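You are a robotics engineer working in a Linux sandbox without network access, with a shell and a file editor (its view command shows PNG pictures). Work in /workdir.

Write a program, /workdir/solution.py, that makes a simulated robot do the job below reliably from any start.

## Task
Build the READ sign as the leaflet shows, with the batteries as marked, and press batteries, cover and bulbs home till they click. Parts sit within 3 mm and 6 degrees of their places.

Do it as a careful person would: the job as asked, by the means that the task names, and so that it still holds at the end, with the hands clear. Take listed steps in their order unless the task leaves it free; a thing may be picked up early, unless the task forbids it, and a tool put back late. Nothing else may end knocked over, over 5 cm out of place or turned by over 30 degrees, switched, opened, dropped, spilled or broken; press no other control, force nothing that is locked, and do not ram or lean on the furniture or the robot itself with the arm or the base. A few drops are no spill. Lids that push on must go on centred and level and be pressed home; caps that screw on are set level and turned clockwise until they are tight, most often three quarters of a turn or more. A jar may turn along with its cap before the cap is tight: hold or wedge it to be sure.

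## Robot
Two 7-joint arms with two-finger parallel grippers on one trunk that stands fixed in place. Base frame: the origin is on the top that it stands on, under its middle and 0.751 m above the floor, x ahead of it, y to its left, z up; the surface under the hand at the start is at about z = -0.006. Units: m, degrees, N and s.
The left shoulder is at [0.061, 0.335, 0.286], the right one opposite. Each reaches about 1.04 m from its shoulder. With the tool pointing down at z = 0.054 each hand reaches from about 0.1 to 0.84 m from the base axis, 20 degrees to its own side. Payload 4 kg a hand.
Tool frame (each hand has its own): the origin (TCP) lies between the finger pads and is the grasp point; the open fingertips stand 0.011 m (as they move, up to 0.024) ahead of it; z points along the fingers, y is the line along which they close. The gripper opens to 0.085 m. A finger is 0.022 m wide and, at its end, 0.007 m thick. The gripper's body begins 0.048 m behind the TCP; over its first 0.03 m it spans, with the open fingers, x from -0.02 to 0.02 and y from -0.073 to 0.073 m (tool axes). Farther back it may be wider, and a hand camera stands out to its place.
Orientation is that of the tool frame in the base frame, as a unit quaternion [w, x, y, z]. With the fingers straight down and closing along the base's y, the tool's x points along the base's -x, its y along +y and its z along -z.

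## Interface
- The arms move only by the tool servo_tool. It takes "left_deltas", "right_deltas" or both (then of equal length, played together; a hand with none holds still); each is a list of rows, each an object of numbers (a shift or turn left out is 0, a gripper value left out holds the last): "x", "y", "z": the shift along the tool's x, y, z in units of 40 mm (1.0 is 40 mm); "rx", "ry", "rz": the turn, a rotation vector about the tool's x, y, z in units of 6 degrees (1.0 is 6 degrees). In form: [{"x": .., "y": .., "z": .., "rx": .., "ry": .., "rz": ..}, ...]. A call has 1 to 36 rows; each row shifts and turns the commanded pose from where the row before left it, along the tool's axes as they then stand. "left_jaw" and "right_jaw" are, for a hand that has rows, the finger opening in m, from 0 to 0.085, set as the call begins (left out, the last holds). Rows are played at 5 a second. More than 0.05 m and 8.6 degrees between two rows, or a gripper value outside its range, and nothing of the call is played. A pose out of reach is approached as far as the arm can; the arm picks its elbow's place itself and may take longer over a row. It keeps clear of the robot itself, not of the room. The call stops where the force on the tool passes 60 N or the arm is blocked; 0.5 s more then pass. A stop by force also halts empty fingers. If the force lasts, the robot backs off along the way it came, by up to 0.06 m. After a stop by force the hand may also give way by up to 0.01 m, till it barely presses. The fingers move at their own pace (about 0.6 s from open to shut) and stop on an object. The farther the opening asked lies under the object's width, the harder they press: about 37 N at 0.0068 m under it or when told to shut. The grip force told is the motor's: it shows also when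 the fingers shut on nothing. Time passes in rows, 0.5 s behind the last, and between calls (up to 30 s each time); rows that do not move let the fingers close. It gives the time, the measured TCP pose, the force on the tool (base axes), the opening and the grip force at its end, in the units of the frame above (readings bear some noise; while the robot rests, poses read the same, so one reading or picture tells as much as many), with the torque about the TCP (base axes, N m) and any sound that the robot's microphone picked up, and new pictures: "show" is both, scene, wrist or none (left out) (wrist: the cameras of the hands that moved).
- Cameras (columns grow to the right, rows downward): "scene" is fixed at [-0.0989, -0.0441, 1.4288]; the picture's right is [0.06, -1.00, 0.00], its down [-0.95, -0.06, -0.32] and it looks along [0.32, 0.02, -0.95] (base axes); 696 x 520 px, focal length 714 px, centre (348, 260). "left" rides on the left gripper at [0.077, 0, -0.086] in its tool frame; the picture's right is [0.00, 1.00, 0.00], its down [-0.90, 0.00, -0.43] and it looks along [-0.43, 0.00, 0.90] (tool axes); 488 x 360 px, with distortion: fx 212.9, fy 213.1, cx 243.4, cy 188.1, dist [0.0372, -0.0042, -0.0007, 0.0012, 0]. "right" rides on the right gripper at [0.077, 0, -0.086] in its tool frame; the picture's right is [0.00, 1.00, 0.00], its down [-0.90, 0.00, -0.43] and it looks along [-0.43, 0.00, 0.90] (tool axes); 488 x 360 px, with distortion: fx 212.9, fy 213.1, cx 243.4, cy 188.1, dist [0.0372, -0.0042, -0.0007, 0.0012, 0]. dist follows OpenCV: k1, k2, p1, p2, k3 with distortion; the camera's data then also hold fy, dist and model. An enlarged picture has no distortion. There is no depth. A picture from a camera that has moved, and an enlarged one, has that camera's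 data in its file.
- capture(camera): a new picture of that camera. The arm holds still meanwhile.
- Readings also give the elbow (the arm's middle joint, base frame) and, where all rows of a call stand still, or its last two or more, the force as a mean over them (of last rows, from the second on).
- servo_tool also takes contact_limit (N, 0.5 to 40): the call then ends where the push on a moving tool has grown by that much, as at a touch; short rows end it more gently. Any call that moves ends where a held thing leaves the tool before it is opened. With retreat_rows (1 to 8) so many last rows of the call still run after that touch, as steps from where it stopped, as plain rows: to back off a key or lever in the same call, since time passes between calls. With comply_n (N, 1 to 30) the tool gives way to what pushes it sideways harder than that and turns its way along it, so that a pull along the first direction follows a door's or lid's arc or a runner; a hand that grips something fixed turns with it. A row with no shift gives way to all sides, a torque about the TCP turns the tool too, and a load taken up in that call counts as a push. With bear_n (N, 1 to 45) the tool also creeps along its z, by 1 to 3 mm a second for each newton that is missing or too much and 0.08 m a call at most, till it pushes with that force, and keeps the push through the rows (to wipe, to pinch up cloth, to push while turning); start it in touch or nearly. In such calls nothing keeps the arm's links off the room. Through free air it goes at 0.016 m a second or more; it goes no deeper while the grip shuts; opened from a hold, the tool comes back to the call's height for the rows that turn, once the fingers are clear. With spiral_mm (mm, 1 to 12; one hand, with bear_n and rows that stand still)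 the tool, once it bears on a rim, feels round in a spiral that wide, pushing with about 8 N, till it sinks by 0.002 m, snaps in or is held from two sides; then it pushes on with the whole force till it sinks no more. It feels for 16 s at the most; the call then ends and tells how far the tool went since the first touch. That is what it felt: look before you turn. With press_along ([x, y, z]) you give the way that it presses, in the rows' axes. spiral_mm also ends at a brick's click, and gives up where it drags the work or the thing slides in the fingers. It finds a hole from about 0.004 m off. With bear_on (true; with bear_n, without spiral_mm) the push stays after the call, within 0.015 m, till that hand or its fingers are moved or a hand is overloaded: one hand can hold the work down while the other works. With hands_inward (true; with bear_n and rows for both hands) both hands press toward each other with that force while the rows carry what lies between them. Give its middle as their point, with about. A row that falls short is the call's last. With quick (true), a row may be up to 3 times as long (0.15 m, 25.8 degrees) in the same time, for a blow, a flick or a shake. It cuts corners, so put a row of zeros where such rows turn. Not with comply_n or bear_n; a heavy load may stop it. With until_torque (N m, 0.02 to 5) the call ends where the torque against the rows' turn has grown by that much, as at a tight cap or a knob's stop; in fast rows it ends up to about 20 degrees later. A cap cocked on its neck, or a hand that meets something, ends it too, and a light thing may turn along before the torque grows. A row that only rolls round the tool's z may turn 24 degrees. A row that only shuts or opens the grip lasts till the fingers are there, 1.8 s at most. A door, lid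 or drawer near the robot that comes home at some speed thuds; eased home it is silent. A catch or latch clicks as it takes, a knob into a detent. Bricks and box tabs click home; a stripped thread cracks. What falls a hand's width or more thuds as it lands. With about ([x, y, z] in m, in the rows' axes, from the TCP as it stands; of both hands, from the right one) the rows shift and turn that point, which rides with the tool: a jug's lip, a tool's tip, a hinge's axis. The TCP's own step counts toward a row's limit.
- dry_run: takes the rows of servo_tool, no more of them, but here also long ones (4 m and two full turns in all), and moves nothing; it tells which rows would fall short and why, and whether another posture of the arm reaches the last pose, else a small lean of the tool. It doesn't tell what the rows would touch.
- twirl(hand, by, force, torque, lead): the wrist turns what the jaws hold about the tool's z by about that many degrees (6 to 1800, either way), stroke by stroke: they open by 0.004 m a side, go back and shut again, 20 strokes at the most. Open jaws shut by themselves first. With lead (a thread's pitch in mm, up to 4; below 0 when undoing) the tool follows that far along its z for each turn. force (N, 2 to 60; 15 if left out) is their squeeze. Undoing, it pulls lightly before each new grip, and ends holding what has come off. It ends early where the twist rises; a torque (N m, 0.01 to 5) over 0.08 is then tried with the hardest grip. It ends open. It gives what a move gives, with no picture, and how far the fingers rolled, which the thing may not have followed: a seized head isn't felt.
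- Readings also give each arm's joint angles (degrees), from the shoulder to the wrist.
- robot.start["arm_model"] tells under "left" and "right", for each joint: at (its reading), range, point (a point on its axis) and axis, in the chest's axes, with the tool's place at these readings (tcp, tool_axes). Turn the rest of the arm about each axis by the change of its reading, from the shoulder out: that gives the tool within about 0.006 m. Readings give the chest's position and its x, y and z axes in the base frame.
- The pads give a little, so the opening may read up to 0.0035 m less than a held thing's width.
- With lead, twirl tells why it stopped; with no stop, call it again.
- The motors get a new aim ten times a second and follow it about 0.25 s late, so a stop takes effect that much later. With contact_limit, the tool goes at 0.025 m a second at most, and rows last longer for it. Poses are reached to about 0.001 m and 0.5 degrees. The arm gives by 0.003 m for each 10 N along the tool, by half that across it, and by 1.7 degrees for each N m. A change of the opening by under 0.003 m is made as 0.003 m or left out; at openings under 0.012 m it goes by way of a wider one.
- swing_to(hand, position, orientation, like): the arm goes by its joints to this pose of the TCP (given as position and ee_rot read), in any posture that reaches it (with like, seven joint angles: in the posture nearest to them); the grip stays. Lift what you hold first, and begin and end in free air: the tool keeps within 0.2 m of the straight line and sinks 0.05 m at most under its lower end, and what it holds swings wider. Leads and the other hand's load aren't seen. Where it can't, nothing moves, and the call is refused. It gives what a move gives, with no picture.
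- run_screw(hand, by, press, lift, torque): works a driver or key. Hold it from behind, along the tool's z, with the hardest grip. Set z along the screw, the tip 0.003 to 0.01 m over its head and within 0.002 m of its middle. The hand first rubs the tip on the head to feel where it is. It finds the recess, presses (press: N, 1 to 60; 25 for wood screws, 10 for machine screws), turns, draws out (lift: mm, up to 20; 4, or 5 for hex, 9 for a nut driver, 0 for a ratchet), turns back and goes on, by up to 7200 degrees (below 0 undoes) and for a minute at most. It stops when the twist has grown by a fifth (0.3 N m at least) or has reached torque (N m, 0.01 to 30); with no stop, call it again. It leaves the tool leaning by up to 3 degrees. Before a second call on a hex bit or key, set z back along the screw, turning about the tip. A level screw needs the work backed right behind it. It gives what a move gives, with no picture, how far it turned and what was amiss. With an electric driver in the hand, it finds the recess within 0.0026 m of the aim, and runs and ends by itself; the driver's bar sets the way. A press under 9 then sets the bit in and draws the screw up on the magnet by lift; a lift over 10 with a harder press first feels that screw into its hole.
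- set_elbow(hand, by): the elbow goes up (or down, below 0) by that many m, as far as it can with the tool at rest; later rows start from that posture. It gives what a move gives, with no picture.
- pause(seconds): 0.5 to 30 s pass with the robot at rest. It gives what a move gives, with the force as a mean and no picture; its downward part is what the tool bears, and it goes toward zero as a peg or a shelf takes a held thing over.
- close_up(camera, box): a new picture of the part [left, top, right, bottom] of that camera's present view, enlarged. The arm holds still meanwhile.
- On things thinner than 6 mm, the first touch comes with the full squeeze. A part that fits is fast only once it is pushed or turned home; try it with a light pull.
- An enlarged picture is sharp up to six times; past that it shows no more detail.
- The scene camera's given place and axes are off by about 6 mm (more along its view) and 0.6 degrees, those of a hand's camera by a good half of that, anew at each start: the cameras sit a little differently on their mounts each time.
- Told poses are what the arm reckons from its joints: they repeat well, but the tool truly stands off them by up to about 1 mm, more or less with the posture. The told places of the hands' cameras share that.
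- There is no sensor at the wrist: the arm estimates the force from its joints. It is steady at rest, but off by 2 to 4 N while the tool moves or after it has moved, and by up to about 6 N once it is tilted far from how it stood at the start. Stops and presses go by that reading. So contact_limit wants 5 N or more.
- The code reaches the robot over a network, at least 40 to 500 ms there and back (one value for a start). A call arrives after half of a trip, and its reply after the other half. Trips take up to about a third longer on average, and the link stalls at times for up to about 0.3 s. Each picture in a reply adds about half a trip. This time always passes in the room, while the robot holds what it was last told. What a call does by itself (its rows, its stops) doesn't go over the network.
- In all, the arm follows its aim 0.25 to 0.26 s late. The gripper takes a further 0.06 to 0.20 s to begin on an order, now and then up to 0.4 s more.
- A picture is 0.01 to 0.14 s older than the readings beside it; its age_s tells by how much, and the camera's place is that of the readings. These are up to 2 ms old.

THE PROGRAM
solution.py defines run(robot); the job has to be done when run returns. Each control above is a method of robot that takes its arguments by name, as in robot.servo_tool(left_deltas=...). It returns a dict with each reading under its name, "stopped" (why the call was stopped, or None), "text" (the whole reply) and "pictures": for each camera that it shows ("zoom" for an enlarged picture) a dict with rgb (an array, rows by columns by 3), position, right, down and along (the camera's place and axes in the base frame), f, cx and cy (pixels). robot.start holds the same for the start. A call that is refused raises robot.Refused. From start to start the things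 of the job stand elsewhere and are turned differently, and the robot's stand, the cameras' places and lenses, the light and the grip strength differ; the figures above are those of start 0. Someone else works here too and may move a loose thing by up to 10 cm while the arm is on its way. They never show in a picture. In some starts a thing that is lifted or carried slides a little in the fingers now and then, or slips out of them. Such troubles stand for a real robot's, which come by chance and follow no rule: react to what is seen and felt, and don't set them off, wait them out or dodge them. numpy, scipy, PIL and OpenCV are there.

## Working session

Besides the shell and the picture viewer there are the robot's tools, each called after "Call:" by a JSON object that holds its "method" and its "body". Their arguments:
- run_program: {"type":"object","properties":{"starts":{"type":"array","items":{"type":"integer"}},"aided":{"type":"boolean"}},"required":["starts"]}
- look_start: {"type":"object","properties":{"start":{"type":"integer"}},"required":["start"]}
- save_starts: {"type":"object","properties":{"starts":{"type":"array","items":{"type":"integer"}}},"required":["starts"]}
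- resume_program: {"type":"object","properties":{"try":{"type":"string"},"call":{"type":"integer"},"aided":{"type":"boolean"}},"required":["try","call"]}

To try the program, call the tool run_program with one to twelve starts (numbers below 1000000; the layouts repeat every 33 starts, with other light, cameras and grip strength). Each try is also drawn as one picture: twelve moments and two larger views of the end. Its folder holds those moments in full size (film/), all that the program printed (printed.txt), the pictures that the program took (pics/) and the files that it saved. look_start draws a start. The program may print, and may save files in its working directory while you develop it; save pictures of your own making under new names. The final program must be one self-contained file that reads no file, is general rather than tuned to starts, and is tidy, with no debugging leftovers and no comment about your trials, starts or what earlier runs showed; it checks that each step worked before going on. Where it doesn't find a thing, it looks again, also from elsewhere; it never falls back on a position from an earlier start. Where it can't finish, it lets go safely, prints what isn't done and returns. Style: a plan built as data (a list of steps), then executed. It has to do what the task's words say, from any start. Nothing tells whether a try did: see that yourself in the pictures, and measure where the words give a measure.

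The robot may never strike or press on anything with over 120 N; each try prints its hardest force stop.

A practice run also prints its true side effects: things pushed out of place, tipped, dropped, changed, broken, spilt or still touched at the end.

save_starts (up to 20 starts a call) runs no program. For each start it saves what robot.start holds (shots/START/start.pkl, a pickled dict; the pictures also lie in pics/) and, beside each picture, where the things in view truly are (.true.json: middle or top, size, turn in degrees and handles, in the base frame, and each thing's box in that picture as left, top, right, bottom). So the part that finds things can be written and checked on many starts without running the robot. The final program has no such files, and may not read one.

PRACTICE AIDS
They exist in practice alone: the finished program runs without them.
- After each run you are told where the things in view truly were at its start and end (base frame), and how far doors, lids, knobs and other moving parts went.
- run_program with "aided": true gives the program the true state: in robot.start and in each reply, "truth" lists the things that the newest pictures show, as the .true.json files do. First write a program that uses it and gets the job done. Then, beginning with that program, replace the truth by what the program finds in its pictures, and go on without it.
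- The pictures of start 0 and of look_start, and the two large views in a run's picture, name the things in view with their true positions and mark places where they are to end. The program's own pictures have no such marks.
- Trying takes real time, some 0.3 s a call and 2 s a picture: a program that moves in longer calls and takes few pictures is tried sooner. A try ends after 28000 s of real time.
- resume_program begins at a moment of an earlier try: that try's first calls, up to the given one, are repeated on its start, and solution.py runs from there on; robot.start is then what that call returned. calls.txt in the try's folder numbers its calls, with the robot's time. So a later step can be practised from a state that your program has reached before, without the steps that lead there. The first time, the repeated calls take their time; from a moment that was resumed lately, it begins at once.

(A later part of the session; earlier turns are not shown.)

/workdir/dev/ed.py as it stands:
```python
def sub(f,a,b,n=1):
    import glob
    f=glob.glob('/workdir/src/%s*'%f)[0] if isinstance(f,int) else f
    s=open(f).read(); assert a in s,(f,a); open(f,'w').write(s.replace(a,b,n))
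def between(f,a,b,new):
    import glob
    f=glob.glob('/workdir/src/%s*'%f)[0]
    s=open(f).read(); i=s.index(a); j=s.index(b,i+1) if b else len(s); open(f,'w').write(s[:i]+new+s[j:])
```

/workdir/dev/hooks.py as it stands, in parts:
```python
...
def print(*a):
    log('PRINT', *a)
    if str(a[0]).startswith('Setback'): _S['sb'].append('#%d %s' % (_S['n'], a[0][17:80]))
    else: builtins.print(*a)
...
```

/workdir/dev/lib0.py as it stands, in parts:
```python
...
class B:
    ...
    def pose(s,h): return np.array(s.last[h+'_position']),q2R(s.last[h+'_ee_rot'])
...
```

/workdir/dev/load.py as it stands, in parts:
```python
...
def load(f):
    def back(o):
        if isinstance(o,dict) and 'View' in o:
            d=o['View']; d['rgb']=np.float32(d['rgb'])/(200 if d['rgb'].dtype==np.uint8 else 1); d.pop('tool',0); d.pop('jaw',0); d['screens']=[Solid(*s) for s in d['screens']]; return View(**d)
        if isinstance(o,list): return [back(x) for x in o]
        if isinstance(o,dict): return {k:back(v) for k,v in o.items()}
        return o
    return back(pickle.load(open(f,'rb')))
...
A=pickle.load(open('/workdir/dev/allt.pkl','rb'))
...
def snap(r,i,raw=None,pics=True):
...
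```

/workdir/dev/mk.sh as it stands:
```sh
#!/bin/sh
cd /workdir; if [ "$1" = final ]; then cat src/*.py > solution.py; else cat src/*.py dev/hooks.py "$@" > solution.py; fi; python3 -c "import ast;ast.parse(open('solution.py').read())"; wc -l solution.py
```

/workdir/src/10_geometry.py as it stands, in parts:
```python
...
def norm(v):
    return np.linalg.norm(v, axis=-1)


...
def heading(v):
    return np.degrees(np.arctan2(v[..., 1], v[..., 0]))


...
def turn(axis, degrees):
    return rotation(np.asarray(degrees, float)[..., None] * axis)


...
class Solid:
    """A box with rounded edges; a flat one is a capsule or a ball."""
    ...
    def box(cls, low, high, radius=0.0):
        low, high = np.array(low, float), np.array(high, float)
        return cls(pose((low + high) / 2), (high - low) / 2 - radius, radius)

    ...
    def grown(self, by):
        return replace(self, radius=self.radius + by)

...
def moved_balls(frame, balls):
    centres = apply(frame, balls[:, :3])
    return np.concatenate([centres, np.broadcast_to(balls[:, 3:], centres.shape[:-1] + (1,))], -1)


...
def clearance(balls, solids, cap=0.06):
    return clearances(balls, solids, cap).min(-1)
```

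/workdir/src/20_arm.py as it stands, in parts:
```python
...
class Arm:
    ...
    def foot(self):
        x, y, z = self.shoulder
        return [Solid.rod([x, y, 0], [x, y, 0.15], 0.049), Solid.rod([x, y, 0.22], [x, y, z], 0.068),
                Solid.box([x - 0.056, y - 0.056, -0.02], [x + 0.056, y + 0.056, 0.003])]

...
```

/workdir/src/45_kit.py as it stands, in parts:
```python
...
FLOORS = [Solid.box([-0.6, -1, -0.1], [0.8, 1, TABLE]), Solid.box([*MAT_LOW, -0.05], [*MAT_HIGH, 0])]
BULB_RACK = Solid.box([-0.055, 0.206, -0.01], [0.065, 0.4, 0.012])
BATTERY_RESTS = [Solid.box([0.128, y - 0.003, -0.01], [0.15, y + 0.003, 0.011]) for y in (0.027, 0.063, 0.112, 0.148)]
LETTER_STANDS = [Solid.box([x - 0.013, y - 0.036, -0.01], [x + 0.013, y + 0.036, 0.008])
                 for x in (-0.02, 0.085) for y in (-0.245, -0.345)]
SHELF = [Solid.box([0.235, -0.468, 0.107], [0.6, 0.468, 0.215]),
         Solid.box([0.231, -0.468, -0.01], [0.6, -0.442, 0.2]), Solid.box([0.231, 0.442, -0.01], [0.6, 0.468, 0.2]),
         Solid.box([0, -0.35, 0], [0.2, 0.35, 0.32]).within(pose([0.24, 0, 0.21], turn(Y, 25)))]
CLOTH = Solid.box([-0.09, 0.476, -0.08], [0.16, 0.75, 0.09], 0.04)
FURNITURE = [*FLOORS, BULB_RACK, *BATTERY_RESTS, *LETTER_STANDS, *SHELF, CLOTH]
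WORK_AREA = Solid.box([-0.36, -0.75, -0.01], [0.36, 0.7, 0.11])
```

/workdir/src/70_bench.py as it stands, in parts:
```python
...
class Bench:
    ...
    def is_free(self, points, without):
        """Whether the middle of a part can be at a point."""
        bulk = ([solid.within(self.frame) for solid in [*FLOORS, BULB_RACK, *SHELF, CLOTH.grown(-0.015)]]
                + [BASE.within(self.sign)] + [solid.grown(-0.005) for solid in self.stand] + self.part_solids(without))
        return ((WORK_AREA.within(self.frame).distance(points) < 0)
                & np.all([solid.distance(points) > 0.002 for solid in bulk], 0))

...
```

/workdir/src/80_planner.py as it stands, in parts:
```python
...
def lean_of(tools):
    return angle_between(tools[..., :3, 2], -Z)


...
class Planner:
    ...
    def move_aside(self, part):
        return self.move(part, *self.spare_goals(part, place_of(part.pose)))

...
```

```bash
cd /workdir && cat > /tmp/e.py <<'E'
exec(open('/workdir/dev/ed.py').read())
sub(45,'''CLOTH = Solid.box([-0.09, 0.476, -0.08], [0.16, 0.75, 0.09], 0.04)
FURNITURE = [*FLOORS, BULB_RACK, *BATTERY_RESTS, *LETTER_STANDS, *SHELF, CLOTH]''','''SHIRT = Solid.box([-0.074, 0.48, -0.1], [0.105, 0.7, 0.092], 0.055)
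SLEEVE = Solid.box([0.06, 0.48, -0.05], [0.155, 0.585, 0.03], 0.02)
FURNITURE = [*FLOORS, BULB_RACK, *BATTERY_RESTS, *LETTER_STANDS, *SHELF, SHIRT, SLEEVE]''')
sub(70,'CLOTH.grown(-0.015)','SHIRT')
sub(20,'Solid.box([x - 0.056, y - 0.056, -0.02], [x + 0.056, y + 0.056, 0.003])','Solid.box([x - 0.055, y - 0.055, -0.02], [x + 0.055, y + 0.055, 0])')
E
python3 /tmp/e.py; cat > /tmp/p3.py <<'E'
exec(open('/workdir/dev/load.py').read())
# map of the grips round the foot
r=sys.argv[1]; i=int(sys.argv[2])
n,pl,a=snap(r,i,pics=False); p=a[0]
f=lambda m: '%s%d/%.0f/c%.0f'%(m.hand[0],lean_of(m.grip.tool),m.grip.width*1e3,m.cost) if m else '-'
p.tried_grips=[]; z=p.pose[2,3]; sh=pl.rig.arms['left'].shoulder
for ang in (-40,0,20,50):
  for rad in (.061,.068,.076):
    out=[]
    for h in (0,45,90,135,225,270,315):
        p.pose=pose(np.r_[sh[:2],z]+turn(Z,ang)@X*rad,turn(Z,ang+h)@turn(Y,75))
        if clearance(moved_balls(p.pose,p.kind.balls),pl.rig.arms['left'].foot()[:1])<-.004: out.append('x'); continue
        out.append(f(pl.move_aside(p)))
    print(r,ang,rad,*['%-11s'%o for o in out],flush=True)
E
export OMP_NUM_THREADS=1; python3 /tmp/p3.py 018_start47 119 > /tmp/o1 & python3 /tmp/p3.py 018_start37 139 > /tmp/o2; wait; cat /tmp/o1 /tmp/o2
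```

```text
018_start47 -40 0.061 x           x           -           x           x           -           x          
018_start47 -40 0.068 x           x           r29/39/c18  r29/33/c20  r29/33/c21  r29/39/c20  x          
018_start47 -40 0.076 r29/24/c7   r20/24/c8   r29/39/c18  r20/24/c8   r20/24/c8   r29/39/c18  r20/24/c8  
018_start47 0 0.061 x           x           -           x           x           -           x          
018_start47 0 0.068 x           x           l39/39/c20  r29/33/c21  l39/33/c22  l39/39/c20  x          
018_start47 0 0.076 r30/24/c9   r20/24/c10  l39/39/c20  r20/24/c10  r20/24/c10  r29/38/c19  r20/24/c9  
018_start47 20 0.061 x           x           -           x           x           -           x          
018_start47 20 0.068 x           x           l39/39/c22  l39/33/c24  -           -           x          
018_start47 20 0.076 l40/24/c9   l39/38/c21  l39/39/c22  l40/24/c10  l34/24/c18  r29/38/c21  r30/24/c11 
018_start47 50 0.061 x           x           -           x           x           -           x          
018_start47 50 0.068 x           x           l39/39/c22  l39/36/c24  l39/33/c25  l39/39/c22  x          
018_start47 50 0.076 l40/24/c9   l40/24/c10  l39/39/c21  l34/24/c20  l40/24/c10  l39/39/c21  l39/38/c21 
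018_start37 -40 0.061 x           x           -           -           -           -           x          
018_start37 -40 0.068 x           x           l39/39/c20  l39/36/c22  -           -           x          
018_start37 -40 0.076 r30/24/c9   r20/24/c9   r29/39/c18  r27/24/c16  l40/24/c9   r29/39/c19  r29/38/c18 
018_start37 0 0.061 x           x           -           -           -           -           x          
018_start37 0 0.068 x           x           r29/39/c21  r29/36/c23  -           -           x          
018_start37 0 0.076 r30/24/c10  r20/24/c14  l39/38/c23  r30/24/c10  r20/24/c14  r19/36/c23  r30/24/c10 
018_start37 20 0.061 x           x           -           -           -           -           x          
018_start37 20 0.068 x           x           -           -           -           -           x          
018_start37 20 0.076 -           -           -           -           -           -           -          
018_start37 50 0.061 x           x           -           -           -           -           x          
018_start37 50 0.068 x           x           -           -           -           -           x          
018_start37 50 0.076 -           -           -           -           -           -           -          
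```

```bash
cd /workdir && sed 's/^# map.*/def way_out(tools): return [tools] + [shifted(tools, 0.003 * Z) @ pose(-back * Z) for back in (0.008, 0.02, 0.04, 0.062)]/; s/for rad in (.061,.068,.076)/for rad in (.061,.068)/' /tmp/p3.py > /tmp/p4.py; export OMP_NUM_THREADS=1; python3 /tmp/p4.py 018_start47 119 > /tmp/o1 & python3 /tmp/p4.py 018_start37 139 > /tmp/o2; wait; cat /tmp/o1 /tmp/o2
cat > /tmp/p5.py <<'E'
exec(open('/workdir/dev/load.py').read())
L=[]
for k in range(33):
    for t in A[k]:
        for s in (1,-1):
            d=np.array(t['centre'][:2])-[.061,.335*s]
            if norm(d)<.12: L.append((round(norm(d)*1e3),int(heading(d)),k,t['name']))
print(*sorted(L),sep='\n')
E
python3 /tmp/p5.py
```

```text
018_start47 -40 0.061 x           x           r29/39/c22  x           x           -           x          
018_start47 -40 0.068 x           x           r29/39/c18  r30/24/c10  r30/24/c11  r29/39/c20  x          
018_start47 0 0.061 x           x           r29/39/c23  x           x           r29/39/c24  x          
018_start47 0 0.068 x           x           l39/39/c20  r30/24/c12  r29/36/c21  r29/39/c20  x          
018_start47 20 0.061 x           x           -           x           x           -           x          
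018_start47 20 0.068 x           x           l39/39/c23  r30/24/c13  l39/38/c23  l39/39/c21  x          
018_start47 50 0.061 x           x           -           x           x           -           x          
018_start47 50 0.068 x           x           l39/39/c22  l39/38/c23  l39/33/c24  l39/39/c22  x          
018_start37 -40 0.061 x           x           -           -           -           -           x          
018_start37 -40 0.068 x           x           l39/39/c20  l39/36/c22  -           -           x          
018_start37 0 0.061 x           x           r29/39/c24  -           -           -           x          
018_start37 0 0.068 x           x           r29/39/c21  l40/24/c15  -           -           x          
018_start37 20 0.061 x           x           -           -           -           -           x          
018_start37 20 0.068 x           x           -           -           -           -           x          
018_start37 50 0.061 x           x           -           -           -           -           x          
018_start37 50 0.068 x           x           -           -           -           -           x          
(71, 12, 14, 'yellow bulb')
(74, -66, 16, 'purple bulb')
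(81, -16, 7, 'teal bulb')
(82, 30, 25, 'teal bulb')
(91, -41, 4, 'teal bulb')
(94, -1, 17, 'yellow bulb')
(97, 39, 6, 'purple bulb')
(98, 20, 17, 'teal bulb')
(99, -37, 32, 'teal bulb')
(101, 9, 7, 'pink bulb')
(101, 13, 8, 'teal bulb')
(102, -23, 25, 'pink bulb')
(106, -23, 26, 'yellow bulb')
(107, -1, 8, 'yellow bulb')
(107, 3, 22, 'yellow bulb')
(107, 44, 18, 'purple bulb')
(109, 6, 9, 'yellow bulb')
(112, -27, 29, 'teal bulb')
(112, -23, 23, 'purple bulb')
(117, -13, 18, 'yellow bulb')
(119, -25, 24, 'yellow bulb')
(119, -11, 3, 'yellow bulb')
```

```bash
cd /workdir && dev/mk.sh && export OMP_NUM_THREADS=1 && (nohup python3 dev/lay.py 0 "range(33)" > /tmp/lay0.txt 2>&1 &) ; (OMP_NUM_THREADS=1 nohup python3 dev/lay.py 0.012 "range(33,99)" > /tmp/lay1.txt 2>&1 &) ; sleep 100; cat /tmp/lay0.txt /tmp/lay1.txt
```

```text
2334 solution.py
0 25s battery@[  42 -207    7] h66 stage:r19/19 c23 l0/0 c7
1 6s 
2 6s 
3 38s 
33 93s battery@[  36 -201    6] h50 stage:r0/30 c27 l0/0 c7 | yellow bulb@[ 27 202  12] h129 DRAG0,0 DRAG0,0 DRAG0,-22 stage:l20/14 c16 l29/45 c7
```

Call:
{"method": "run_program", "body": {"starts": [53,54,55,56,59,60,62,64,65,47,37,48], "aided": true}}

```text
start 53: the program ran to its end; ended at 2115 s after 912 calls; force stops 0; side effects: none; picture: runs/021_start53/film.png
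truly, at the start (base frame, m): teal letter middle [0.351, -0.253, 0.051], turned -89.0 degrees; yellow letter middle [0.352, -0.353, 0.051], turned -89.0 degrees; purple letter middle [0.246, -0.254, 0.051], turned -89.0 degrees; pink letter middle [0.247, -0.354, 0.051], turned -89.0 degrees; rechargeable battery middle [0.454, 0.03, 0.011], turned -93.0 degrees; rechargeable battery middle [0.351, 0.009, 0.011], turned -85.0 degrees; battery cover middle [0.445, -0.145, 0.014], turned -126.0 degrees; pink bulb middle [0.129, 0.262, 0.006], turned 161.0 degrees; pink bulb middle [0.425, 0.298, 0.014], turned 156.0 degrees; yellow bulb middle [0.364, 0.251, 0.014], turned 152.0 degrees; yellow bulb middle [0.349, 0.295, 0.014], turned 160.0 degrees; teal bulb middle [0.393, 0.34, 0.014], turned -117.0 degrees; teal bulb middle [0.37, 0.41, 0.014], turned 64.0 degrees; purple bulb middle [0.187, 0.346, 0.014], turned 16.0 degrees; purple bulb middle [0.187, 0.21, 0.014], turned -68.0 degrees; blotter pad middle [0.64, -0.181, 0.143], turned 1.0 degrees
truly, at the end (base frame, m): teal letter middle [0.264, -0.048, 0.067], turned -89.0 degrees; yellow letter middle [0.264, 0.032, 0.067], turned -90.0 degrees; purple letter middle [0.265, -0.129, 0.067], turned -89.0 degrees; pink letter middle [0.263, 0.111, 0.067], turned -89.0 degrees; rechargeable battery middle [0.314, -0.04, 0.039], turned -90.0 degrees; rechargeable battery middle [0.313, 0.024, 0.039], turned -89.0 degrees; battery cover middle [0.314, -0.008, 0.042], turned -89.0 degrees; pink bulb middle [0.21, 0.131, 0.039], turned 80.0 degrees; pink bulb middle [0.211, 0.091, 0.039], turned -134.0 degrees; yellow bulb middle [0.211, 0.051, 0.039], turned -135.0 degrees; yellow bulb middle [0.212, 0.011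, 0.039], turned -150.0 degrees; teal bulb middle [0.212, -0.029, 0.039], turned -165.0 degrees; teal bulb middle [0.212, -0.069, 0.039], turned -180.0 degrees; purple bulb middle [0.213, -0.149, 0.039], turned -55.0 degrees; purple bulb middle [0.213, -0.109, 0.039], turned -148.0 degrees; purple t-shirt middle [0.271, 0.555, 0.04], its own corners (two of the hem, then the upper outer ends) [[0.28, 0.461, 0.0], [0.252, 0.565, -0.002], [0.4, 0.476, 0.008], [0.212, 0.486, -0.002]], the middle of its top edge [0.302, 0.665, 0.001], 12% lying open
The sign is built.
real 3166 s, cpu 339 s, 3 setbacks | #86 battery: the battery is no longer where it was | #505 pink bulb: no clear way for the right arm | #857 purple bulb: it does not go into its seat the way that it is he

start 54: the program ran to its end; ended at 2044 s after 794 calls; force stops 0; side effects: none; picture: runs/021_start54/film.png
truly, at the start (base frame, m): teal letter middle [0.355, -0.253, 0.053], turned -96.0 degrees; yellow letter middle [0.345, -0.352, 0.053], turned -96.0 degrees; purple letter middle [0.251, -0.242, 0.053], turned -96.0 degrees; pink letter middle [0.24, -0.341, 0.053], turned -96.0 degrees; rechargeable battery middle [0.492, 0.013, 0.012], turned -4.0 degrees; rechargeable battery middle [0.415, -0.212, 0.013], turned -4.0 degrees; battery cover middle [0.446, -0.107, 0.016], turned 19.0 degrees; pink bulb middle [0.247, 0.253, 0.017], turned -109.0 degrees; pink bulb middle [0.217, 0.358, 0.008], turned -150.0 degrees; yellow bulb middle [0.352, 0.411, 0.016], turned -51.0 degrees; yellow bulb middle [0.235, 0.227, 0.016], turned 50.0 degrees; teal bulb middle [0.429, 0.382, 0.016], turned -36.0 degrees; teal bulb middle [0.456, 0.243, 0.016], turned 111.0 degrees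; purple bulb middle [0.452, 0.324, 0.016], turned 22.0 degrees; purple bulb middle [0.495, 0.289, 0.016], turned -59.0 degrees; wing nut middle [0.558, -0.068, 0.14], turned -96.0 degrees
truly, at the end (base frame, m): teal letter middle [0.291, -0.04, 0.069], turned -96.0 degrees; yellow letter middle [0.3, 0.04, 0.069], turned -96.0 degrees; purple letter middle [0.284, -0.119, 0.069], turned -96.0 degrees; pink letter middle [0.308, 0.119, 0.069], turned -96.0 degrees; rechargeable battery middle [0.349, 0.026, 0.04], turned -96.0 degrees; rechargeable battery middle [0.342, -0.037, 0.041], turned -96.0 degrees; battery cover middle [0.345, -0.005, 0.044], turned -96.0 degrees; pink bulb middle [0.258, 0.144, 0.041], turned -171.0 degrees; yellow bulb middle [0.246, 0.025, 0.041], turned 174.0 degrees; teal bulb middle [0.238, -0.055, 0.041], turned -169.0 degrees; teal bulb middle [0.242, -0.015, 0.041], turned -172.0 degrees; purple bulb middle [0.23, -0.134, 0.041], turned 174.0 degrees; purple bulb middle [0.234, -0.095, 0.041], turned 173.0 degrees; purple t-shirt middle [0.366, 0.559, 0.042], its own corners (two of the hem, then the upper outer ends) [[0.364, 0.465, 0.001], [0.348, 0.572, 0.0], [0.486, 0.466, 0.01], [0.299, 0.497, -0.001]], the middle of its top edge [0.409, 0.666, 0.002], 12% lying open
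The sign is built.
real 3052 s, cpu 247 s, 0 setbacks

start 55: the program ran to its end; ended at 2020 s after 778 calls; force stops 0; side effects: none; picture: runs/021_start55/film.png
truly, at the start (base frame, m): teal letter middle [0.371, -0.285, 0.052], turned -87.0 degrees; yellow letter middle [0.376, -0.385, 0.052], turned -87.0 degrees; purple letter middle [0.266, -0.29, 0.052], turned -87.0 degrees; pink letter middle [0.271, -0.39, 0.052], turned -87.0 degrees; rechargeable battery middle [0.447, 0.109, 0.012], turned -28.0 degrees; rechargeable battery middle [0.431, 0.178, 0.012], turned -101.0 degrees; battery cover middle [0.454, -0.164, 0.015], turned -176.0 degrees; pink bulb middle [0.371, 0.199, 0.015], turned 67.0 degrees; pink bulb middle [0.369, 0.314, 0.015], turned 60.0 degrees; yellow bulb middle [0.168, 0.342, 0.015], turned 152.0 degrees; yellow bulb middle [0.413, 0.247, 0.015], turned -11.0 degrees; teal bulb middle [0.09, 0.184, 0.007], turned -13.0 degrees; teal bulb middle [0.133, 0.115, 0.008], turned 141.0 degrees; purple bulb middle [0.372, 0.373, 0.015], turned 65.0 degrees; purple bulb middle [0.215, 0.381, 0.015], turned 126.0 degrees; wing nut middle [0.539, 0.009, 0.139], turned -87.0 degrees
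truly, at the end (base frame, m): teal letter middle [0.275, -0.084, 0.068], turned -87.0 degrees; yellow letter middle [0.271, -0.005, 0.068], turned -87.0 degrees; purple letter middle [0.279, -0.164, 0.068], turned -87.0 degrees; pink letter middle [0.268, 0.075, 0.068], turned -87.0 degrees; rechargeable battery middle [0.321, -0.011, 0.04], turned -88.0 degrees; rechargeable battery middle [0.324, -0.075, 0.04], turned -87.0 degrees; battery cover middle [0.323, -0.043, 0.043], turned -87.0 degrees; pink bulb middle [0.214, 0.092, 0.04], turned -133.0 degrees; pink bulb middle [0.216, 0.052, 0.04], turned -132.0 degrees; yellow bulb middle [0.22, -0.028, 0.04], turned -166.0 degrees; yellow bulb middle [0.218, 0.012, 0.04], turned -147.0 degrees; teal bulb middle [0.224, -0.107, 0.04], turned -38.0 degrees; teal bulb middle [0.222, -0.068, 0.04], turned -178.0 degrees; purple bulb middle [0.228, -0.187, 0.04], turned 109.0 degrees; purple bulb middle [0.226, -0.147, 0.04], turned 122.0 degrees; purple t-shirt middle [0.257, 0.519, 0.041], its own corners (two of the hem, then the upper outer ends) [[0.27, 0.426, 0.001], [0.238, 0.529, -0.001], [0.39, 0.446, 0.01], [0.201, 0.448, -0.001]], the middle of its top edge [0.283, 0.631, 0.002], 12% lying open
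The sign is built.
real 3299 s, cpu 406 s, 0 setbacks

start 56: the program ran to its end; ended at 2536 s after 988 calls; force stops 2, the hardest at 62 N; side effects: none; picture: runs/021_start56/film.png
truly, at the start (base frame, m): teal letter middle [0.335, -0.256, 0.05], turned -93.0 degrees; yellow letter middle [0.329, -0.355, 0.05], turned -93.0 degrees; purple letter middle [0.23, -0.25, 0.05], turned -93.0 degrees; pink letter middle [0.224, -0.349, 0.05], turned -93.0 degrees; rechargeable battery middle [0.418, 0.196, 0.01], turned -20.0 degrees; rechargeable battery middle [0.471, 0.162, 0.01], turned 116.0 degrees; battery cover middle [0.442, -0.18, 0.013], turned -105.0 degrees; pink bulb middle [0.322, 0.318, 0.025], turned -93.0 degrees; pink bulb middle [0.194, 0.331, 0.013], turned -36.0 degrees; yellow bulb middle [0.411, 0.287, 0.013], turned -128.0 degrees; yellow bulb middle [0.165, 0.198, 0.005], turned -163.0 degrees; teal bulb middle [0.247, 0.226, 0.025], turned -93.0 degrees; teal bulb middle [0.392, 0.337, 0.013], turned -178.0 degrees; purple bulb middle [0.371, 0.39, 0.013], turned -175.0 degrees; purple bulb middle [0.164, 0.29, 0.005], turned -174.0 degrees; wing nut middle [0.534, 0.018, 0.137], turned -93.0 degrees
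truly, at the end (base frame, m): teal letter middle [0.261, -0.047, 0.066], turned -93.0 degrees; yellow letter middle [0.266, 0.033, 0.066], turned -93.0 degrees; purple letter middle [0.256, -0.127, 0.066], turned -93.0 degrees; pink letter middle [0.27, 0.113, 0.066], turned -93.0 degrees; rechargeable battery middle [0.315, 0.022, 0.038], turned -93.0 degrees; rechargeable battery middle [0.312, -0.042, 0.038], turned -93.0 degrees; battery cover middle [0.313, -0.01, 0.041], turned 87.0 degrees; pink bulb middle [0.217, 0.096, 0.038], turned -132.0 degrees; pink bulb middle [0.219, 0.135, 0.038], turned -166.0 degrees; yellow bulb middle [0.213, 0.016, 0.038], turned -154.0 degrees; yellow bulb middle [0.215, 0.056, 0.038], turned 118.0 degrees; teal bulb middle [0.21, -0.024, 0.038], turned 92.0 degrees; teal bulb middle [0.208, -0.064, 0.038], turned -168.0 degrees; purple bulb middle [0.204, -0.144, 0.038], turned -179.0 degrees; purple bulb middle [0.206, -0.104, 0.038], turned -148.0 degrees; purple t-shirt middle [0.308, 0.556, 0.039], its own corners (two of the hem, then the upper outer ends) [[0.311, 0.462, -0.001], [0.29, 0.568, -0.003], [0.432, 0.468, 0.007], [0.245, 0.491, -0.004]], the middle of its top edge [0.347, 0.664, 0.0], 12% lying open
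The sign is built.
real 3548 s, cpu 343 s, 4 setbacks | #187 cover: cannot make out the cover in the fingers | #208 cover: the cover is no longer where it was | #507 pink bulb: it does not go into its seat the way that it is held | #605 pink bulb: cannot make out the pink bulb in the fingers

start 59: the program ran to its end; ended at 2220 s after 835 calls; force stops 0; side effects: none; picture: runs/021_start59/film.png
truly, at the start (base frame, m): teal letter middle [0.381, -0.301, 0.045], turned -89.0 degrees; yellow letter middle [0.382, -0.401, 0.045], turned -89.0 degrees; purple letter middle [0.276, -0.302, 0.045], turned -89.0 degrees; pink letter middle [0.277, -0.402, 0.045], turned -89.0 degrees; rechargeable battery middle [0.468, 0.152, 0.005], turned 88.0 degrees; rechargeable battery middle [0.489, -0.211, 0.005], turned -137.0 degrees; battery cover middle [0.48, -0.113, 0.008], turned -51.0 degrees; pink bulb middle [0.386, 0.18, 0.008], turned 137.0 degrees; pink bulb middle [0.188, 0.088, 0.003], turned -162.0 degrees; yellow bulb middle [0.163, 0.154, 0.001], turned 123.0 degrees; yellow bulb middle [0.158, 0.292, 0.001], turned -161.0 degrees; teal bulb middle [0.205, 0.354, 0.008], turned 92.0 degrees; teal bulb middle [0.382, 0.329, 0.008], turned -163.0 degrees; purple bulb middle [0.441, 0.245, 0.008], turned 39.0 degrees; purple bulb middle [0.384, 0.292, 0.008], turned 131.0 degrees; wing nut middle [0.561, -0.014, 0.132], turned -89.0 degrees
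truly, at the end (base frame, m): teal letter middle [0.295, -0.096, 0.061], turned -89.0 degrees; yellow letter middle [0.294, -0.016, 0.061], turned -90.0 degrees; purple letter middle [0.296, -0.176, 0.061], turned -90.0 degrees; pink letter middle [0.293, 0.063, 0.061], turned -90.0 degrees; rechargeable battery middle [0.344, -0.024, 0.033], turned -90.0 degrees; rechargeable battery middle [0.344, -0.088, 0.033], turned -89.0 degrees; battery cover middle [0.344, -0.056, 0.036], turned 91.0 degrees; pink bulb middle [0.241, 0.043, 0.033], turned -149.0 degrees; pink bulb middle [0.241, 0.083, 0.033], turned -176.0 degrees; yellow bulb middle [0.242, 0.003, 0.033], turned 166.0 degrees; yellow bulb middle [0.242, -0.037, 0.033], turned -108.0 degrees; teal bulb middle [0.242, -0.077, 0.033], turned 180.0 degrees; teal bulb middle [0.243, -0.117, 0.033], turned -179.0 degrees; purple bulb middle [0.243, -0.157, 0.033], turned 120.0 degrees; purple bulb middle [0.244, -0.197, 0.033], turned 152.0 degrees; purple t-shirt middle [0.301, 0.507, 0.034], its own corners (two of the hem, then the upper outer ends) [[0.309, 0.414, -0.006], [0.281, 0.518, -0.008], [0.43, 0.428, 0.003], [0.242, 0.438, -0.008]], the middle of its top edge [0.331, 0.618, -0.005], 12% lying open
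The sign is built.
real 3356 s, cpu 357 s, 0 setbacks

start 60: the program ran to its end; ended at 2107 s after 800 calls; force stops 0; side effects: none; picture: runs/021_start60/film.png
truly, at the start (base frame, m): teal letter middle [0.311, -0.371, 0.046], turned -97.0 degrees; yellow letter middle [0.299, -0.47, 0.046], turned -97.0 degrees; purple letter middle [0.206, -0.359, 0.046], turned -97.0 degrees; pink letter middle [0.195, -0.458, 0.046], turned -97.0 degrees; rechargeable battery middle [0.487, 0.048, 0.005], turned 151.0 degrees; rechargeable battery middle [0.366, 0.077, 0.006], turned 35.0 degrees; battery cover middle [0.399, -0.269, 0.009], turned -72.0 degrees; pink bulb middle [0.411, 0.199, 0.009], turned 50.0 degrees; pink bulb middle [0.257, 0.163, 0.021], turned -97.0 degrees; yellow bulb middle [0.417, 0.238, 0.009], turned -3.0 degrees; yellow bulb middle [0.167, 0.25, 0.001], turned -179.0 degrees; teal bulb middle [0.462, 0.111, 0.009], turned -80.0 degrees; teal bulb middle [0.409, 0.143, 0.009], turned -4.0 degrees; purple bulb middle [0.327, 0.155, 0.021], turned -97.0 degrees; leaflet middle [0.619, -0.112, 0.344], turned -99.0 degrees; blotter pad middle [0.587, -0.504, 0.138], turned -7.0 degrees
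truly, at the end (base frame, m): teal letter middle [0.249, -0.158, 0.062], turned -97.0 degrees; yellow letter middle [0.259, -0.078, 0.062], turned -97.0 degrees; purple letter middle [0.24, -0.238, 0.062], turned -97.0 degrees; pink letter middle [0.268, 0.001, 0.062], turned -97.0 degrees; rechargeable battery middle [0.3, -0.156, 0.034], turned -96.0 degrees; rechargeable battery middle [0.307, -0.092, 0.034], turned -96.0 degrees; battery cover middle [0.303, -0.124, 0.037], turned 84.0 degrees; pink bulb middle [0.214, -0.013, 0.034], turned -159.0 degrees; yellow bulb middle [0.204, -0.092, 0.034], turned 173.0 degrees; yellow bulb middle [0.209, -0.052, 0.034], turned -10.0 degrees; teal bulb middle [0.195, -0.172, 0.034], turned 113.0 degrees; teal bulb middle [0.2, -0.132, 0.034], turned 170.0 degrees; purple bulb middle [0.19, -0.211, 0.034], turned -56.0 degrees; purple bulb middle [0.186, -0.251, 0.034], turned -8.0 degrees; purple t-shirt middle [0.333, 0.441, 0.035], its own corners (two of the hem, then the upper outer ends) [[0.33, 0.346, -0.005], [0.315, 0.453, -0.007], [0.451, 0.346, 0.003], [0.265, 0.379, -0.007]], the middle of its top edge [0.377, 0.546, -0.004], 12% lying open
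The sign is built.
real 3077 s, cpu 308 s, 1 setbacks | #135 battery: no clear way for the left arm

start 62: the program ran to its end; ended at 1725 s after 802 calls; force stops 0; side effects: none; picture: runs/021_start62/film.png
truly, at the start (base frame, m): teal letter middle [0.411, -0.252, 0.049], turned -85.0 degrees; yellow letter middle [0.42, -0.351, 0.049], turned -85.0 degrees; purple letter middle [0.307, -0.261, 0.049], turned -85.0 degrees; pink letter middle [0.315, -0.36, 0.049], turned -85.0 degrees; rechargeable battery middle [0.48, 0.199, 0.009], turned -86.0 degrees; rechargeable battery middle [0.482, -0.002, 0.009], turned -150.0 degrees; battery cover middle [0.486, -0.111, 0.012], turned -65.0 degrees; pink bulb middle [0.354, 0.38, 0.012], turned -174.0 degrees; pink bulb middle [0.253, 0.261, 0.024], turned -85.0 degrees; yellow bulb middle [0.189, 0.344, 0.012], turned -107.0 degrees; yellow bulb middle [0.38, 0.242, 0.012], turned -179.0 degrees; teal bulb middle [0.16, 0.283, 0.005], turned 156.0 degrees; teal bulb middle [0.409, 0.373, 0.012], turned 179.0 degrees; purple bulb middle [0.37, 0.283, 0.012], turned -101.0 degrees; purple bulb middle [0.427, 0.253, 0.012], turned 115.0 degrees; blotter pad middle [0.702, -0.242, 0.141], turned 5.0 degrees
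truly, at the end (base frame, m): teal letter middle [0.31, -0.055, 0.065], turned -85.0 degrees; yellow letter middle [0.303, 0.025, 0.065], turned -85.0 degrees; purple letter middle [0.317, -0.134, 0.065], turned -85.0 degrees; pink letter middle [0.207, 0.176, 0.027], turned -176.0 degrees; rechargeable battery middle [0.359, -0.042, 0.037], turned -85.0 degrees; rechargeable battery middle [0.354, 0.021, 0.037], turned -85.0 degrees; battery cover middle [0.356, -0.011, 0.04], turned 95.0 degrees; pink bulb middle [0.246, 0.081, 0.037], turned -146.0 degrees; pink bulb middle [0.243, 0.12, 0.037], turned -49.0 degrees; yellow bulb middle [0.25, 0.041, 0.037], turned -173.0 degrees; teal bulb middle [0.256, -0.039, 0.037], turned -147.0 degrees; teal bulb middle [0.26, -0.079, 0.037], turned -176.0 degrees; purple bulb middle [0.266, -0.159, 0.037], turned 170.0 degrees; purple bulb middle [0.263, -0.119, 0.037], turned 171.0 degrees; purple t-shirt middle [0.271, 0.548, 0.038], its own corners (two of the hem, then the upper outer ends) [[0.287, 0.455, -0.002], [0.251, 0.557, -0.004], [0.406, 0.479, 0.007], [0.218, 0.475, -0.004]], the middle of its top edge [0.294, 0.661, -0.001], 12% lying open
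The sign is built.
real 2991 s, cpu 338 s, 2 setbacks | #84 battery: the battery or something near it has moved | #216 cover: the fingers met something on their way down

start 64: the program ran to its end; ended at 1858 s after 845 calls; force stops 0; side effects: none; picture: runs/021_start64/film.png
truly, at the start (base frame, m): teal letter middle [0.371, -0.357, 0.045], turned -92.0 degrees; yellow letter middle [0.368, -0.457, 0.045], turned -92.0 degrees; purple letter middle [0.266, -0.353, 0.045], turned -92.0 degrees; pink letter middle [0.263, -0.453, 0.045], turned -92.0 degrees; rechargeable battery middle [0.429, -0.142, 0.005], turned 152.0 degrees; rechargeable battery middle [0.394, 0.103, 0.005], turned -108.0 degrees; battery cover middle [0.439, -0.248, 0.008], turned -93.0 degrees; pink bulb middle [0.197, 0.047, 0.003], turned -110.0 degrees; pink bulb middle [0.231, 0.253, 0.007], turned 54.0 degrees; yellow bulb middle [0.392, 0.204, 0.008], turned -158.0 degrees; yellow bulb middle [0.196, 0.141, 0.0], turned 127.0 degrees; teal bulb middle [0.483, 0.132, 0.008], turned 43.0 degrees; teal bulb middle [0.346, 0.264, 0.02], turned -92.0 degrees; purple bulb middle [0.467, 0.205, 0.008], turned -135.0 degrees; purple bulb middle [0.432, 0.293, 0.008], turned -122.0 degrees; wing nut middle [0.563, -0.078, 0.132], turned -92.0 degrees
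truly, at the end (base frame, m): teal letter middle [0.292, -0.149, 0.061], turned -92.0 degrees; purple letter middle [0.289, -0.229, 0.061], turned -92.0 degrees; rechargeable battery middle [0.344, -0.079, 0.033], turned -92.0 degrees; rechargeable battery middle [0.342, -0.143, 0.033], turned -92.0 degrees; battery cover middle [0.343, -0.111, 0.036], turned -92.0 degrees; pink bulb middle [0.245, -0.007, 0.033], turned -118.0 degrees; yellow bulb middle [0.242, -0.087, 0.033], turned 178.0 degrees; yellow bulb middle [0.243, -0.047, 0.033], turned 168.0 degrees; teal bulb middle [0.24, -0.127, 0.033], turned 104.0 degrees; teal bulb middle [0.239, -0.167, 0.033], turned -155.0 degrees; purple bulb middle [0.237, -0.207, 0.033], turned 116.0 degrees; purple bulb middle [0.236, -0.247, 0.033], turned 135.0 degrees; purple t-shirt middle [0.325, 0.454, 0.034], its own corners (two of the hem, then the upper outer ends) [[0.329, 0.36, -0.006], [0.306, 0.465, -0.008], [0.451, 0.369, 0.002], [0.263, 0.387, -0.009]], the middle of its top edge [0.36, 0.563, -0.005], 12% lying open
The sign is built.
real 2937 s, cpu 355 s, 3 setbacks | #497 pink bulb: no clear way for the left arm | #509 pink bulb: no clear way for the left arm | #521 pink bulb: no clear way for the left arm

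start 65: the program ran to its end; ended at 1924 s after 870 calls; force stops 0; side effects: none; picture: runs/021_start65/film.png
truly, at the start (base frame, m): teal letter middle [0.311, -0.271, 0.054], turned -97.0 degrees; yellow letter middle [0.299, -0.37, 0.054], turned -97.0 degrees; purple letter middle [0.207, -0.258, 0.054], turned -97.0 degrees; pink letter middle [0.195, -0.358, 0.054], turned -97.0 degrees; rechargeable battery middle [0.345, -0.151, 0.014], turned -97.0 degrees; rechargeable battery middle [0.357, -0.032, 0.013], turned 104.0 degrees; battery cover middle [0.462, 0.049, 0.017], turned -104.0 degrees; pink bulb middle [0.439, 0.23, 0.016], turned 55.0 degrees; yellow bulb middle [0.27, 0.358, 0.029], turned -97.0 degrees; yellow bulb middle [0.398, 0.252, 0.016], turned -116.0 degrees; purple bulb middle [0.444, 0.294, 0.016], turned 145.0 degrees; purple bulb middle [0.406, 0.34, 0.016], turned 93.0 degrees; leaflet middle [0.617, -0.085, 0.352], turned -99.0 degrees; wing nut middle [0.517, -0.089, 0.141], turned -97.0 degrees; wing nut middle [0.526, -0.01, 0.141], turned -97.0 degrees; blotter pad middle [0.607, -0.236, 0.145], turned -7.0 degrees
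truly, at the end (base frame, m): teal letter middle [0.251, -0.058, 0.07], turned -97.0 degrees; yellow letter middle [0.26, 0.022, 0.07], turned -97.0 degrees; purple letter middle [0.241, -0.137, 0.07], turned -96.0 degrees; pink letter middle [0.27, 0.102, 0.07], turned -97.0 degrees; rechargeable battery middle [0.301, -0.055, 0.042], turned -96.0 degrees; rechargeable battery middle [0.309, 0.008, 0.041], turned -97.0 degrees; battery cover middle [0.305, -0.024, 0.045], turned 83.0 degrees; pink bulb middle [0.215, 0.088, 0.042], turned -158.0 degrees; pink bulb middle [0.22, 0.127, 0.042], turned 130.0 degrees; yellow bulb middle [0.206, 0.008, 0.042], turned 33.0 degrees; yellow bulb middle [0.211, 0.048, 0.042], turned -159.0 degrees; teal bulb middle [0.197, -0.071, 0.042], turned -26.0 degrees; teal bulb middle [0.201, -0.032, 0.042], turned -172.0 degrees; purple bulb middle [0.192, -0.111, 0.042], turned -172.0 degrees; purple bulb middle [0.187, -0.151, 0.042], turned 171.0 degrees; purple t-shirt middle [0.335, 0.541, 0.043], its own corners (two of the hem, then the upper outer ends) [[0.332, 0.447, 0.002], [0.317, 0.554, 0.001], [0.453, 0.445, 0.011], [0.267, 0.48, 0.0]], the middle of its top edge [0.38, 0.646, 0.003], 12% lying open
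The sign is built.
real 3011 s, cpu 324 s, 1 setbacks | #382 letter D: the letter D slipped out of the fingers

start 47: the program ran to its end; ended at 2013 s after 821 calls; force stops 0; side effects: none; picture: runs/021_start47/film.png
truly, at the start (base frame, m): teal letter middle [0.348, -0.332, 0.049], turned -91.0 degrees; yellow letter middle [0.347, -0.432, 0.049], turned -91.0 degrees; purple letter middle [0.243, -0.331, 0.049], turned -91.0 degrees; pink letter middle [0.242, -0.431, 0.049], turned -91.0 degrees; rechargeable battery middle [0.482, 0.122, 0.007], turned 175.0 degrees; rechargeable battery middle [0.378, 0.068, 0.009], turned 102.0 degrees; battery cover middle [0.422, -0.241, 0.012], turned -174.0 degrees; pink bulb middle [0.426, 0.24, 0.012], turned -8.0 degrees; pink bulb middle [0.166, 0.17, 0.007], turned -115.0 degrees; yellow bulb middle [0.13, 0.35, 0.004], turned 139.0 degrees; yellow bulb middle [0.31, 0.145, 0.024], turned -91.0 degrees; teal bulb middle [0.412, 0.181, 0.012], turned -148.0 degrees; teal bulb middle [0.399, 0.301, 0.012], turned 45.0 degrees; purple bulb middle [0.355, 0.228, 0.012], turned -130.0 degrees; purple bulb middle [0.366, 0.146, 0.012], turned -1.0 degrees; leaflet middle [0.661, -0.012, 0.347], turned -81.0 degrees
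truly, at the end (base frame, m): teal letter middle [0.266, -0.126, 0.065], turned -91.0 degrees; yellow letter middle [0.267, -0.046, 0.065], turned -91.0 degrees; purple letter middle [0.265, -0.206, 0.065], turned -91.0 degrees; pink letter middle [0.269, 0.033, 0.065], turned -91.0 degrees; rechargeable battery middle [0.316, -0.119, 0.038], turned -91.0 degrees; rechargeable battery middle [0.317, -0.055, 0.037], turned -91.0 degrees; battery cover middle [0.316, -0.087, 0.04], turned -91.0 degrees; pink bulb middle [0.216, 0.015, 0.037], turned -155.0 degrees; pink bulb middle [0.217, 0.055, 0.037], turned 118.0 degrees; yellow bulb middle [0.215, -0.065, 0.037], turned 56.0 degrees; yellow bulb middle [0.215, -0.025, 0.037], turned -146.0 degrees; teal bulb middle [0.214, -0.105, 0.037], turned 177.0 degrees; teal bulb middle [0.213, -0.145, 0.037], turned 116.0 degrees; purple bulb middle [0.212, -0.225, 0.037], turned -119.0 degrees; purple bulb middle [0.213, -0.185, 0.037], turned 150.0 degrees; purple t-shirt middle [0.287, 0.478, 0.038], its own corners (two of the hem, then the upper outer ends) [[0.294, 0.384, -0.002], [0.268, 0.489, -0.004], [0.415, 0.395, 0.006], [0.226, 0.41, -0.005]], the middle of its top edge [0.321, 0.587, -0.001], 12% lying open
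The sign is built.
real 3400 s, cpu 466 s, 1 setbacks | #165 cover: the cover or something near it has moved

start 37: the program ran to its end; ended at 1812 s after 824 calls; force stops 0; side effects: none; picture: runs/021_start37/film.png
truly, at the start (base frame, m): teal letter middle [0.37, -0.352, 0.045], turned -86.0 degrees; yellow letter middle [0.376, -0.452, 0.045], turned -86.0 degrees; purple letter middle [0.265, -0.359, 0.045], turned -86.0 degrees; pink letter middle [0.271, -0.458, 0.045], turned -86.0 degrees; rechargeable battery middle [0.458, -0.1, 0.004], turned 109.0 degrees; rechargeable battery middle [0.419, 0.038, 0.005], turned -153.0 degrees; battery cover middle [0.458, -0.205, 0.008], turned -41.0 degrees; pink bulb middle [0.421, 0.157, 0.008], turned 73.0 degrees; pink bulb middle [0.108, 0.138, 0.0], turned -22.0 degrees; yellow bulb middle [0.38, 0.274, 0.008], turned -140.0 degrees; yellow bulb middle [0.165, 0.249, 0.007], turned 30.0 degrees; teal bulb middle [0.399, 0.21, 0.008], turned 160.0 degrees; teal bulb middle [0.13, 0.275, 0.0], turned -175.0 degrees; purple bulb middle [0.331, 0.295, 0.008], turned 117.0 degrees; purple bulb middle [0.351, 0.13, 0.008], turned -123.0 degrees; leaflet middle [0.648, -0.135, 0.343], turned -91.0 degrees
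truly, at the end (base frame, m): teal letter middle [0.272, -0.153, 0.061], turned -86.0 degrees; yellow letter middle [0.267, -0.073, 0.061], turned -87.0 degrees; purple letter middle [0.277, -0.233, 0.061], turned -87.0 degrees; pink letter middle [0.262, 0.006, 0.061], turned -87.0 degrees; rechargeable battery middle [0.317, -0.078, 0.032], turned -87.0 degrees; rechargeable battery middle [0.321, -0.142, 0.033], turned -87.0 degrees; battery cover middle [0.319, -0.11, 0.036], turned 94.0 degrees; pink bulb middle [0.211, -0.016, 0.033], turned -178.0 degrees; pink bulb middle [0.209, 0.024, 0.033], turned 67.0 degrees; yellow bulb middle [0.216, -0.096, 0.033], turned -180.0 degrees; yellow bulb middle [0.214, -0.056, 0.033], turned -142.0 degrees; teal bulb middle [0.219, -0.136, 0.033], turned -161.0 degrees; teal bulb middle [0.221, -0.176, 0.033], turned -22.0 degrees; purple bulb middle [0.226, -0.256, 0.033], turned -104.0 degrees; purple bulb middle [0.223, -0.216, 0.033], turned 109.0 degrees; purple t-shirt middle [0.247, 0.451, 0.034], its own corners (two of the hem, then the upper outer ends) [[0.261, 0.357, -0.006], [0.227, 0.46, -0.008], [0.381, 0.378, 0.002], [0.191, 0.378, -0.009]], the middle of its top edge [0.272, 0.563, -0.006], 12% lying open
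The sign is built.
real 2779 s, cpu 274 s, 0 setbacks

start 48: the program ran to its end; ended at 2019 s after 836 calls; force stops 0; side effects: none; picture: runs/021_start48/film.png
truly, at the start (base frame, m): teal letter middle [0.405, -0.269, 0.048], turned -88.0 degrees; yellow letter middle [0.408, -0.369, 0.048], turned -88.0 degrees; purple letter middle [0.3, -0.272, 0.048], turned -88.0 degrees; pink letter middle [0.303, -0.372, 0.048], turned -88.0 degrees; rechargeable battery middle [0.431, -0.046, 0.008], turned -152.0 degrees; rechargeable battery middle [0.504, 0.088, 0.008], turned -123.0 degrees; battery cover middle [0.522, -0.086, 0.011], turned 108.0 degrees; pink bulb middle [0.342, 0.301, 0.023], turned -88.0 degrees; pink bulb middle [0.164, 0.096, 0.003], turned 142.0 degrees; yellow bulb middle [0.195, 0.375, 0.006], turned -141.0 degrees; yellow bulb middle [0.233, 0.237, 0.011], turned 43.0 degrees; teal bulb middle [0.458, 0.233, 0.011], turned 98.0 degrees; teal bulb middle [0.417, 0.335, 0.011], turned -169.0 degrees; purple bulb middle [0.397, 0.399, 0.01], turned 152.0 degrees; purple bulb middle [0.398, 0.253, 0.011], turned 61.0 degrees; wing nut middle [0.581, -0.058, 0.135], turned -88.0 degrees
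truly, at the end (base frame, m): teal letter middle [0.314, -0.067, 0.064], turned -88.0 degrees; yellow letter middle [0.311, 0.013, 0.064], turned -88.0 degrees; purple letter middle [0.316, -0.147, 0.064], turned -88.0 degrees; pink letter middle [0.308, 0.093, 0.064], turned -88.0 degrees; rechargeable battery middle [0.361, 0.006, 0.036], turned -88.0 degrees; rechargeable battery middle [0.363, -0.057, 0.036], turned -88.0 degrees; battery cover middle [0.362, -0.026, 0.039], turned 92.0 degrees; pink bulb middle [0.257, 0.071, 0.036], turned 47.0 degrees; pink bulb middle [0.255, 0.111, 0.036], turned -134.0 degrees; yellow bulb middle [0.259, -0.009, 0.036], turned -164.0 degrees; yellow bulb middle [0.258, 0.031, 0.036], turned -178.0 degrees; teal bulb middle [0.261, -0.049, 0.036], turned -177.0 degrees; teal bulb middle [0.262, -0.089, 0.036], turned -179.0 degrees; purple bulb middle [0.265, -0.169, 0.036], turned 160.0 degrees; purple bulb middle [0.264, -0.129, 0.036], turned -178.0 degrees; purple t-shirt middle [0.307, 0.537, 0.037], its own corners (two of the hem, then the upper outer ends) [[0.318, 0.444, -0.003], [0.287, 0.547, -0.005], [0.438, 0.461, 0.005], [0.249, 0.467, -0.006]], the middle of its top edge [0.335, 0.648, -0.002], 12% lying open
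The sign is built.
real 2790 s, cpu 237 s, 1 setbacks | #174 cover: it does not go into its seat the way that it is held
```

```bash
cd /workdir && cat /tmp/lay0.txt | cut -c1-260; cat > /tmp/p.py <<'E'
import pickle
T=pickle.load(open('/workdir/runs/021_start62/truths.pkl','rb')); last=None
for k,v in T.items():
    for t in v:
        if t['name']=='pink letter':
            c=[round(x*1e3) for x in t.get('centre',t.get('middle'))]
            if c!=last: print(k,c,t.get('yaw'),t.get('tilt')); last=c
            kk=k
print(kk)
E
python3 /tmp/p.py; dev/lg 62 | grep -n "letter\|PRINT" | cut -c1-200 | head -70
```

```text
0 25s battery@[  42 -207    7] h66 stage:r19/19 c23 l0/0 c7
1 6s 
2 6s 
3 38s 
4 51s 
5 8s 
6 17s cover@[ 199 -171   10] h87 r50/50 c26 | pink bulb@[139 296  12] h162 l14/81 c22
7 70s yellow bulb@[111 302  12] h-173 stage:l18/10 c23 r39/35 c8 | teal bulb@[-137  329    5] h-115 stage:l50/44 c27 r40/37 c12
8 207s 
9 116s 
10 164s 
11 91s 
12 74s 
13 28s 
14 156s yellow bulb@[-139  441    5] h77 stage:l40/25 c27 l50/25 c7
15 153s 
16 514s teal bulb@[-18 417  12] h154 stage:r20/20 c23 l29/45 c8 | purple bulb@[-123  322    5] h-4 stage:r30/4 c27 l39/34 c8
17 94s 
18 344s yellow bulb@[-105  282    4] h80 stage:r22/46 c23 l29/45 c7
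19 174s 
20 110s 
21 87s 
22 20s 
23 23s 
24 73s cover@[103 -74  10] h86 DRAG0,0 r0/0 c3 | yellow bulb@[-106  397    5] h70 stage:r20/20 c22 r50/25 c9
25 120s cover@[203  47  10] h95 l59/59 c24
26 87s 
27 107s 
28 56s 
29 65s pink bulb@[ 79 382  12] h-101 stage:l19/19 c25 r29/45 c10
30 33s cover@[214 -73   8] h90 r59/59 c31
31 40s 
32 48s 
0 [315, -360, 49] -85.0 0
116 [293, 105, 87] -85.0 0
120 [296, 104, 65] -85.0 0
206 [297, 105, 65] -85.0 0
220 [296, 104, 65] -85.0 0
248 [296, 105, 65] -85.0 0
254 [207, 176, 27] -176.0 105
304
34: discover S1 . -> None <cover [448.8 -91.7 60.4] z[122 -85]> <letter R [ 316.5 -361.1 49.9] z[ 89 -174]> <letter D [ 308.4 -260.9 51.1] z[ 90 -174]> <letter E [ 420.8 -352. 47.4] z[ 89 -174]> <lett
46:PRINT Setback with the battery: the battery or something near it has moved
187:PRINT Setback with the cover: the fingers met something on their way down
233: inspect <letter R [ 316.5 -361.1 49.9] z[ 89 -174]>
238: measure S44 <letter R [ 314.9 -360.6 49.2] z[ 89 -174]> . -> True 1s
240: move S46 <letter R [ 314.9 -360.6 49.2] z[ 89 -174]> . . -> <right lean 0/0 w18+12 tip[-1. 19. 0.] c1.1> 0s
257: fit_held S49 letter R <fit [ 94 117]/[ 99 129]> in tool [ 0.3 0.3 -0.2] [ 0.1 0. -0.2] sign 0.95 [ 2.9 -0.1] -0.12 1s
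268: inspect <letter R [297.3 104.2 64.9] z[ 89 -175]>
275: measure S52 <letter R [296.2 105.2 65.6] z[ 89 -174]> . -> True 1s
278: inspect <letter E [ 420.8 -352. 47.4] z[ 89 -174]>
283: measure S55 <letter E [ 419.8 -352.4 49.1] z[ 90 -175]> . -> True 1s
285: move S57 <letter E [ 419.8 -352.4 49.1] z[ 90 -175]> . . -> <right lean 0/0 w18+12 tip[-1. 19. -0.] c0.9> 0s
305: fit_held S60 letter E <fit [ 82 112 166]/[ 97 122 174]> in tool [-1.2 0.4 0.4] [-0. 0. -0.4] sign 0.91 [1.5 0.8] -0.26 1s
316: inspect <letter E [303.1 24.9 64.8] z[ 90 -175]>
322: measure S63 <letter E [303.3 25.3 65.7] z[ 89 -175]> . -> True 3s
325: inspect <letter A [ 411.9 -251.9 50.3] z[ 89 -178]>
330: measure S66 <letter A [ 411.3 -252.4 49.1] z[ 89 -174]> . -> True 2s
332: move S68 <letter A [ 411.3 -252.4 49.1] z[ 89 -174]> . . -> <right lean 0/0 w18+12 tip[-1. 19. 0.] c0.8> 0s
355: fit_held S71 letter A <fit [ 81 101 137]/[ 96 102 143]> in tool [0.1 0.5 0.1] [-0. -0. -0.1] sign 0.99 [1.2 0.8] -0.07 1s
366: inspect <letter A [310.1 -55.4 65.2] z[ 90 -174]>
372: measure S74 <letter A [309.3 -55.5 65.7] z[ 90 -174]> . -> True 10s
375: inspect <letter D [ 308.4 -260.9 51.1] z[ 90 -174]>
380: measure S77 <letter D [ 306.2 -261.1 49.4] z[ 89 -174]> . -> True 2s
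382: move S79 <letter D [ 306.2 -261.1 49.4] z[ 89 -174]> . . -> <right lean 0/0 w18+12 tip[-1. 19. 0.] c0.8> 0s
399: fit_held S82 letter D <fit [ 94 141 130]/[109 158 130]> in tool [-0. 0.1 0.5] [0.5 0.2 0.1] sign 0.99 [0.3 0.5] 0.04 2s
411: inspect <letter D [ 316.7 -134.9 64.8] z[ 90 -175]>
417: measure S85 <letter D [ 316.2 -134.7 65. ] z[ 89 -175]> . -> True 4s
786:PRINT The sign is built.
```

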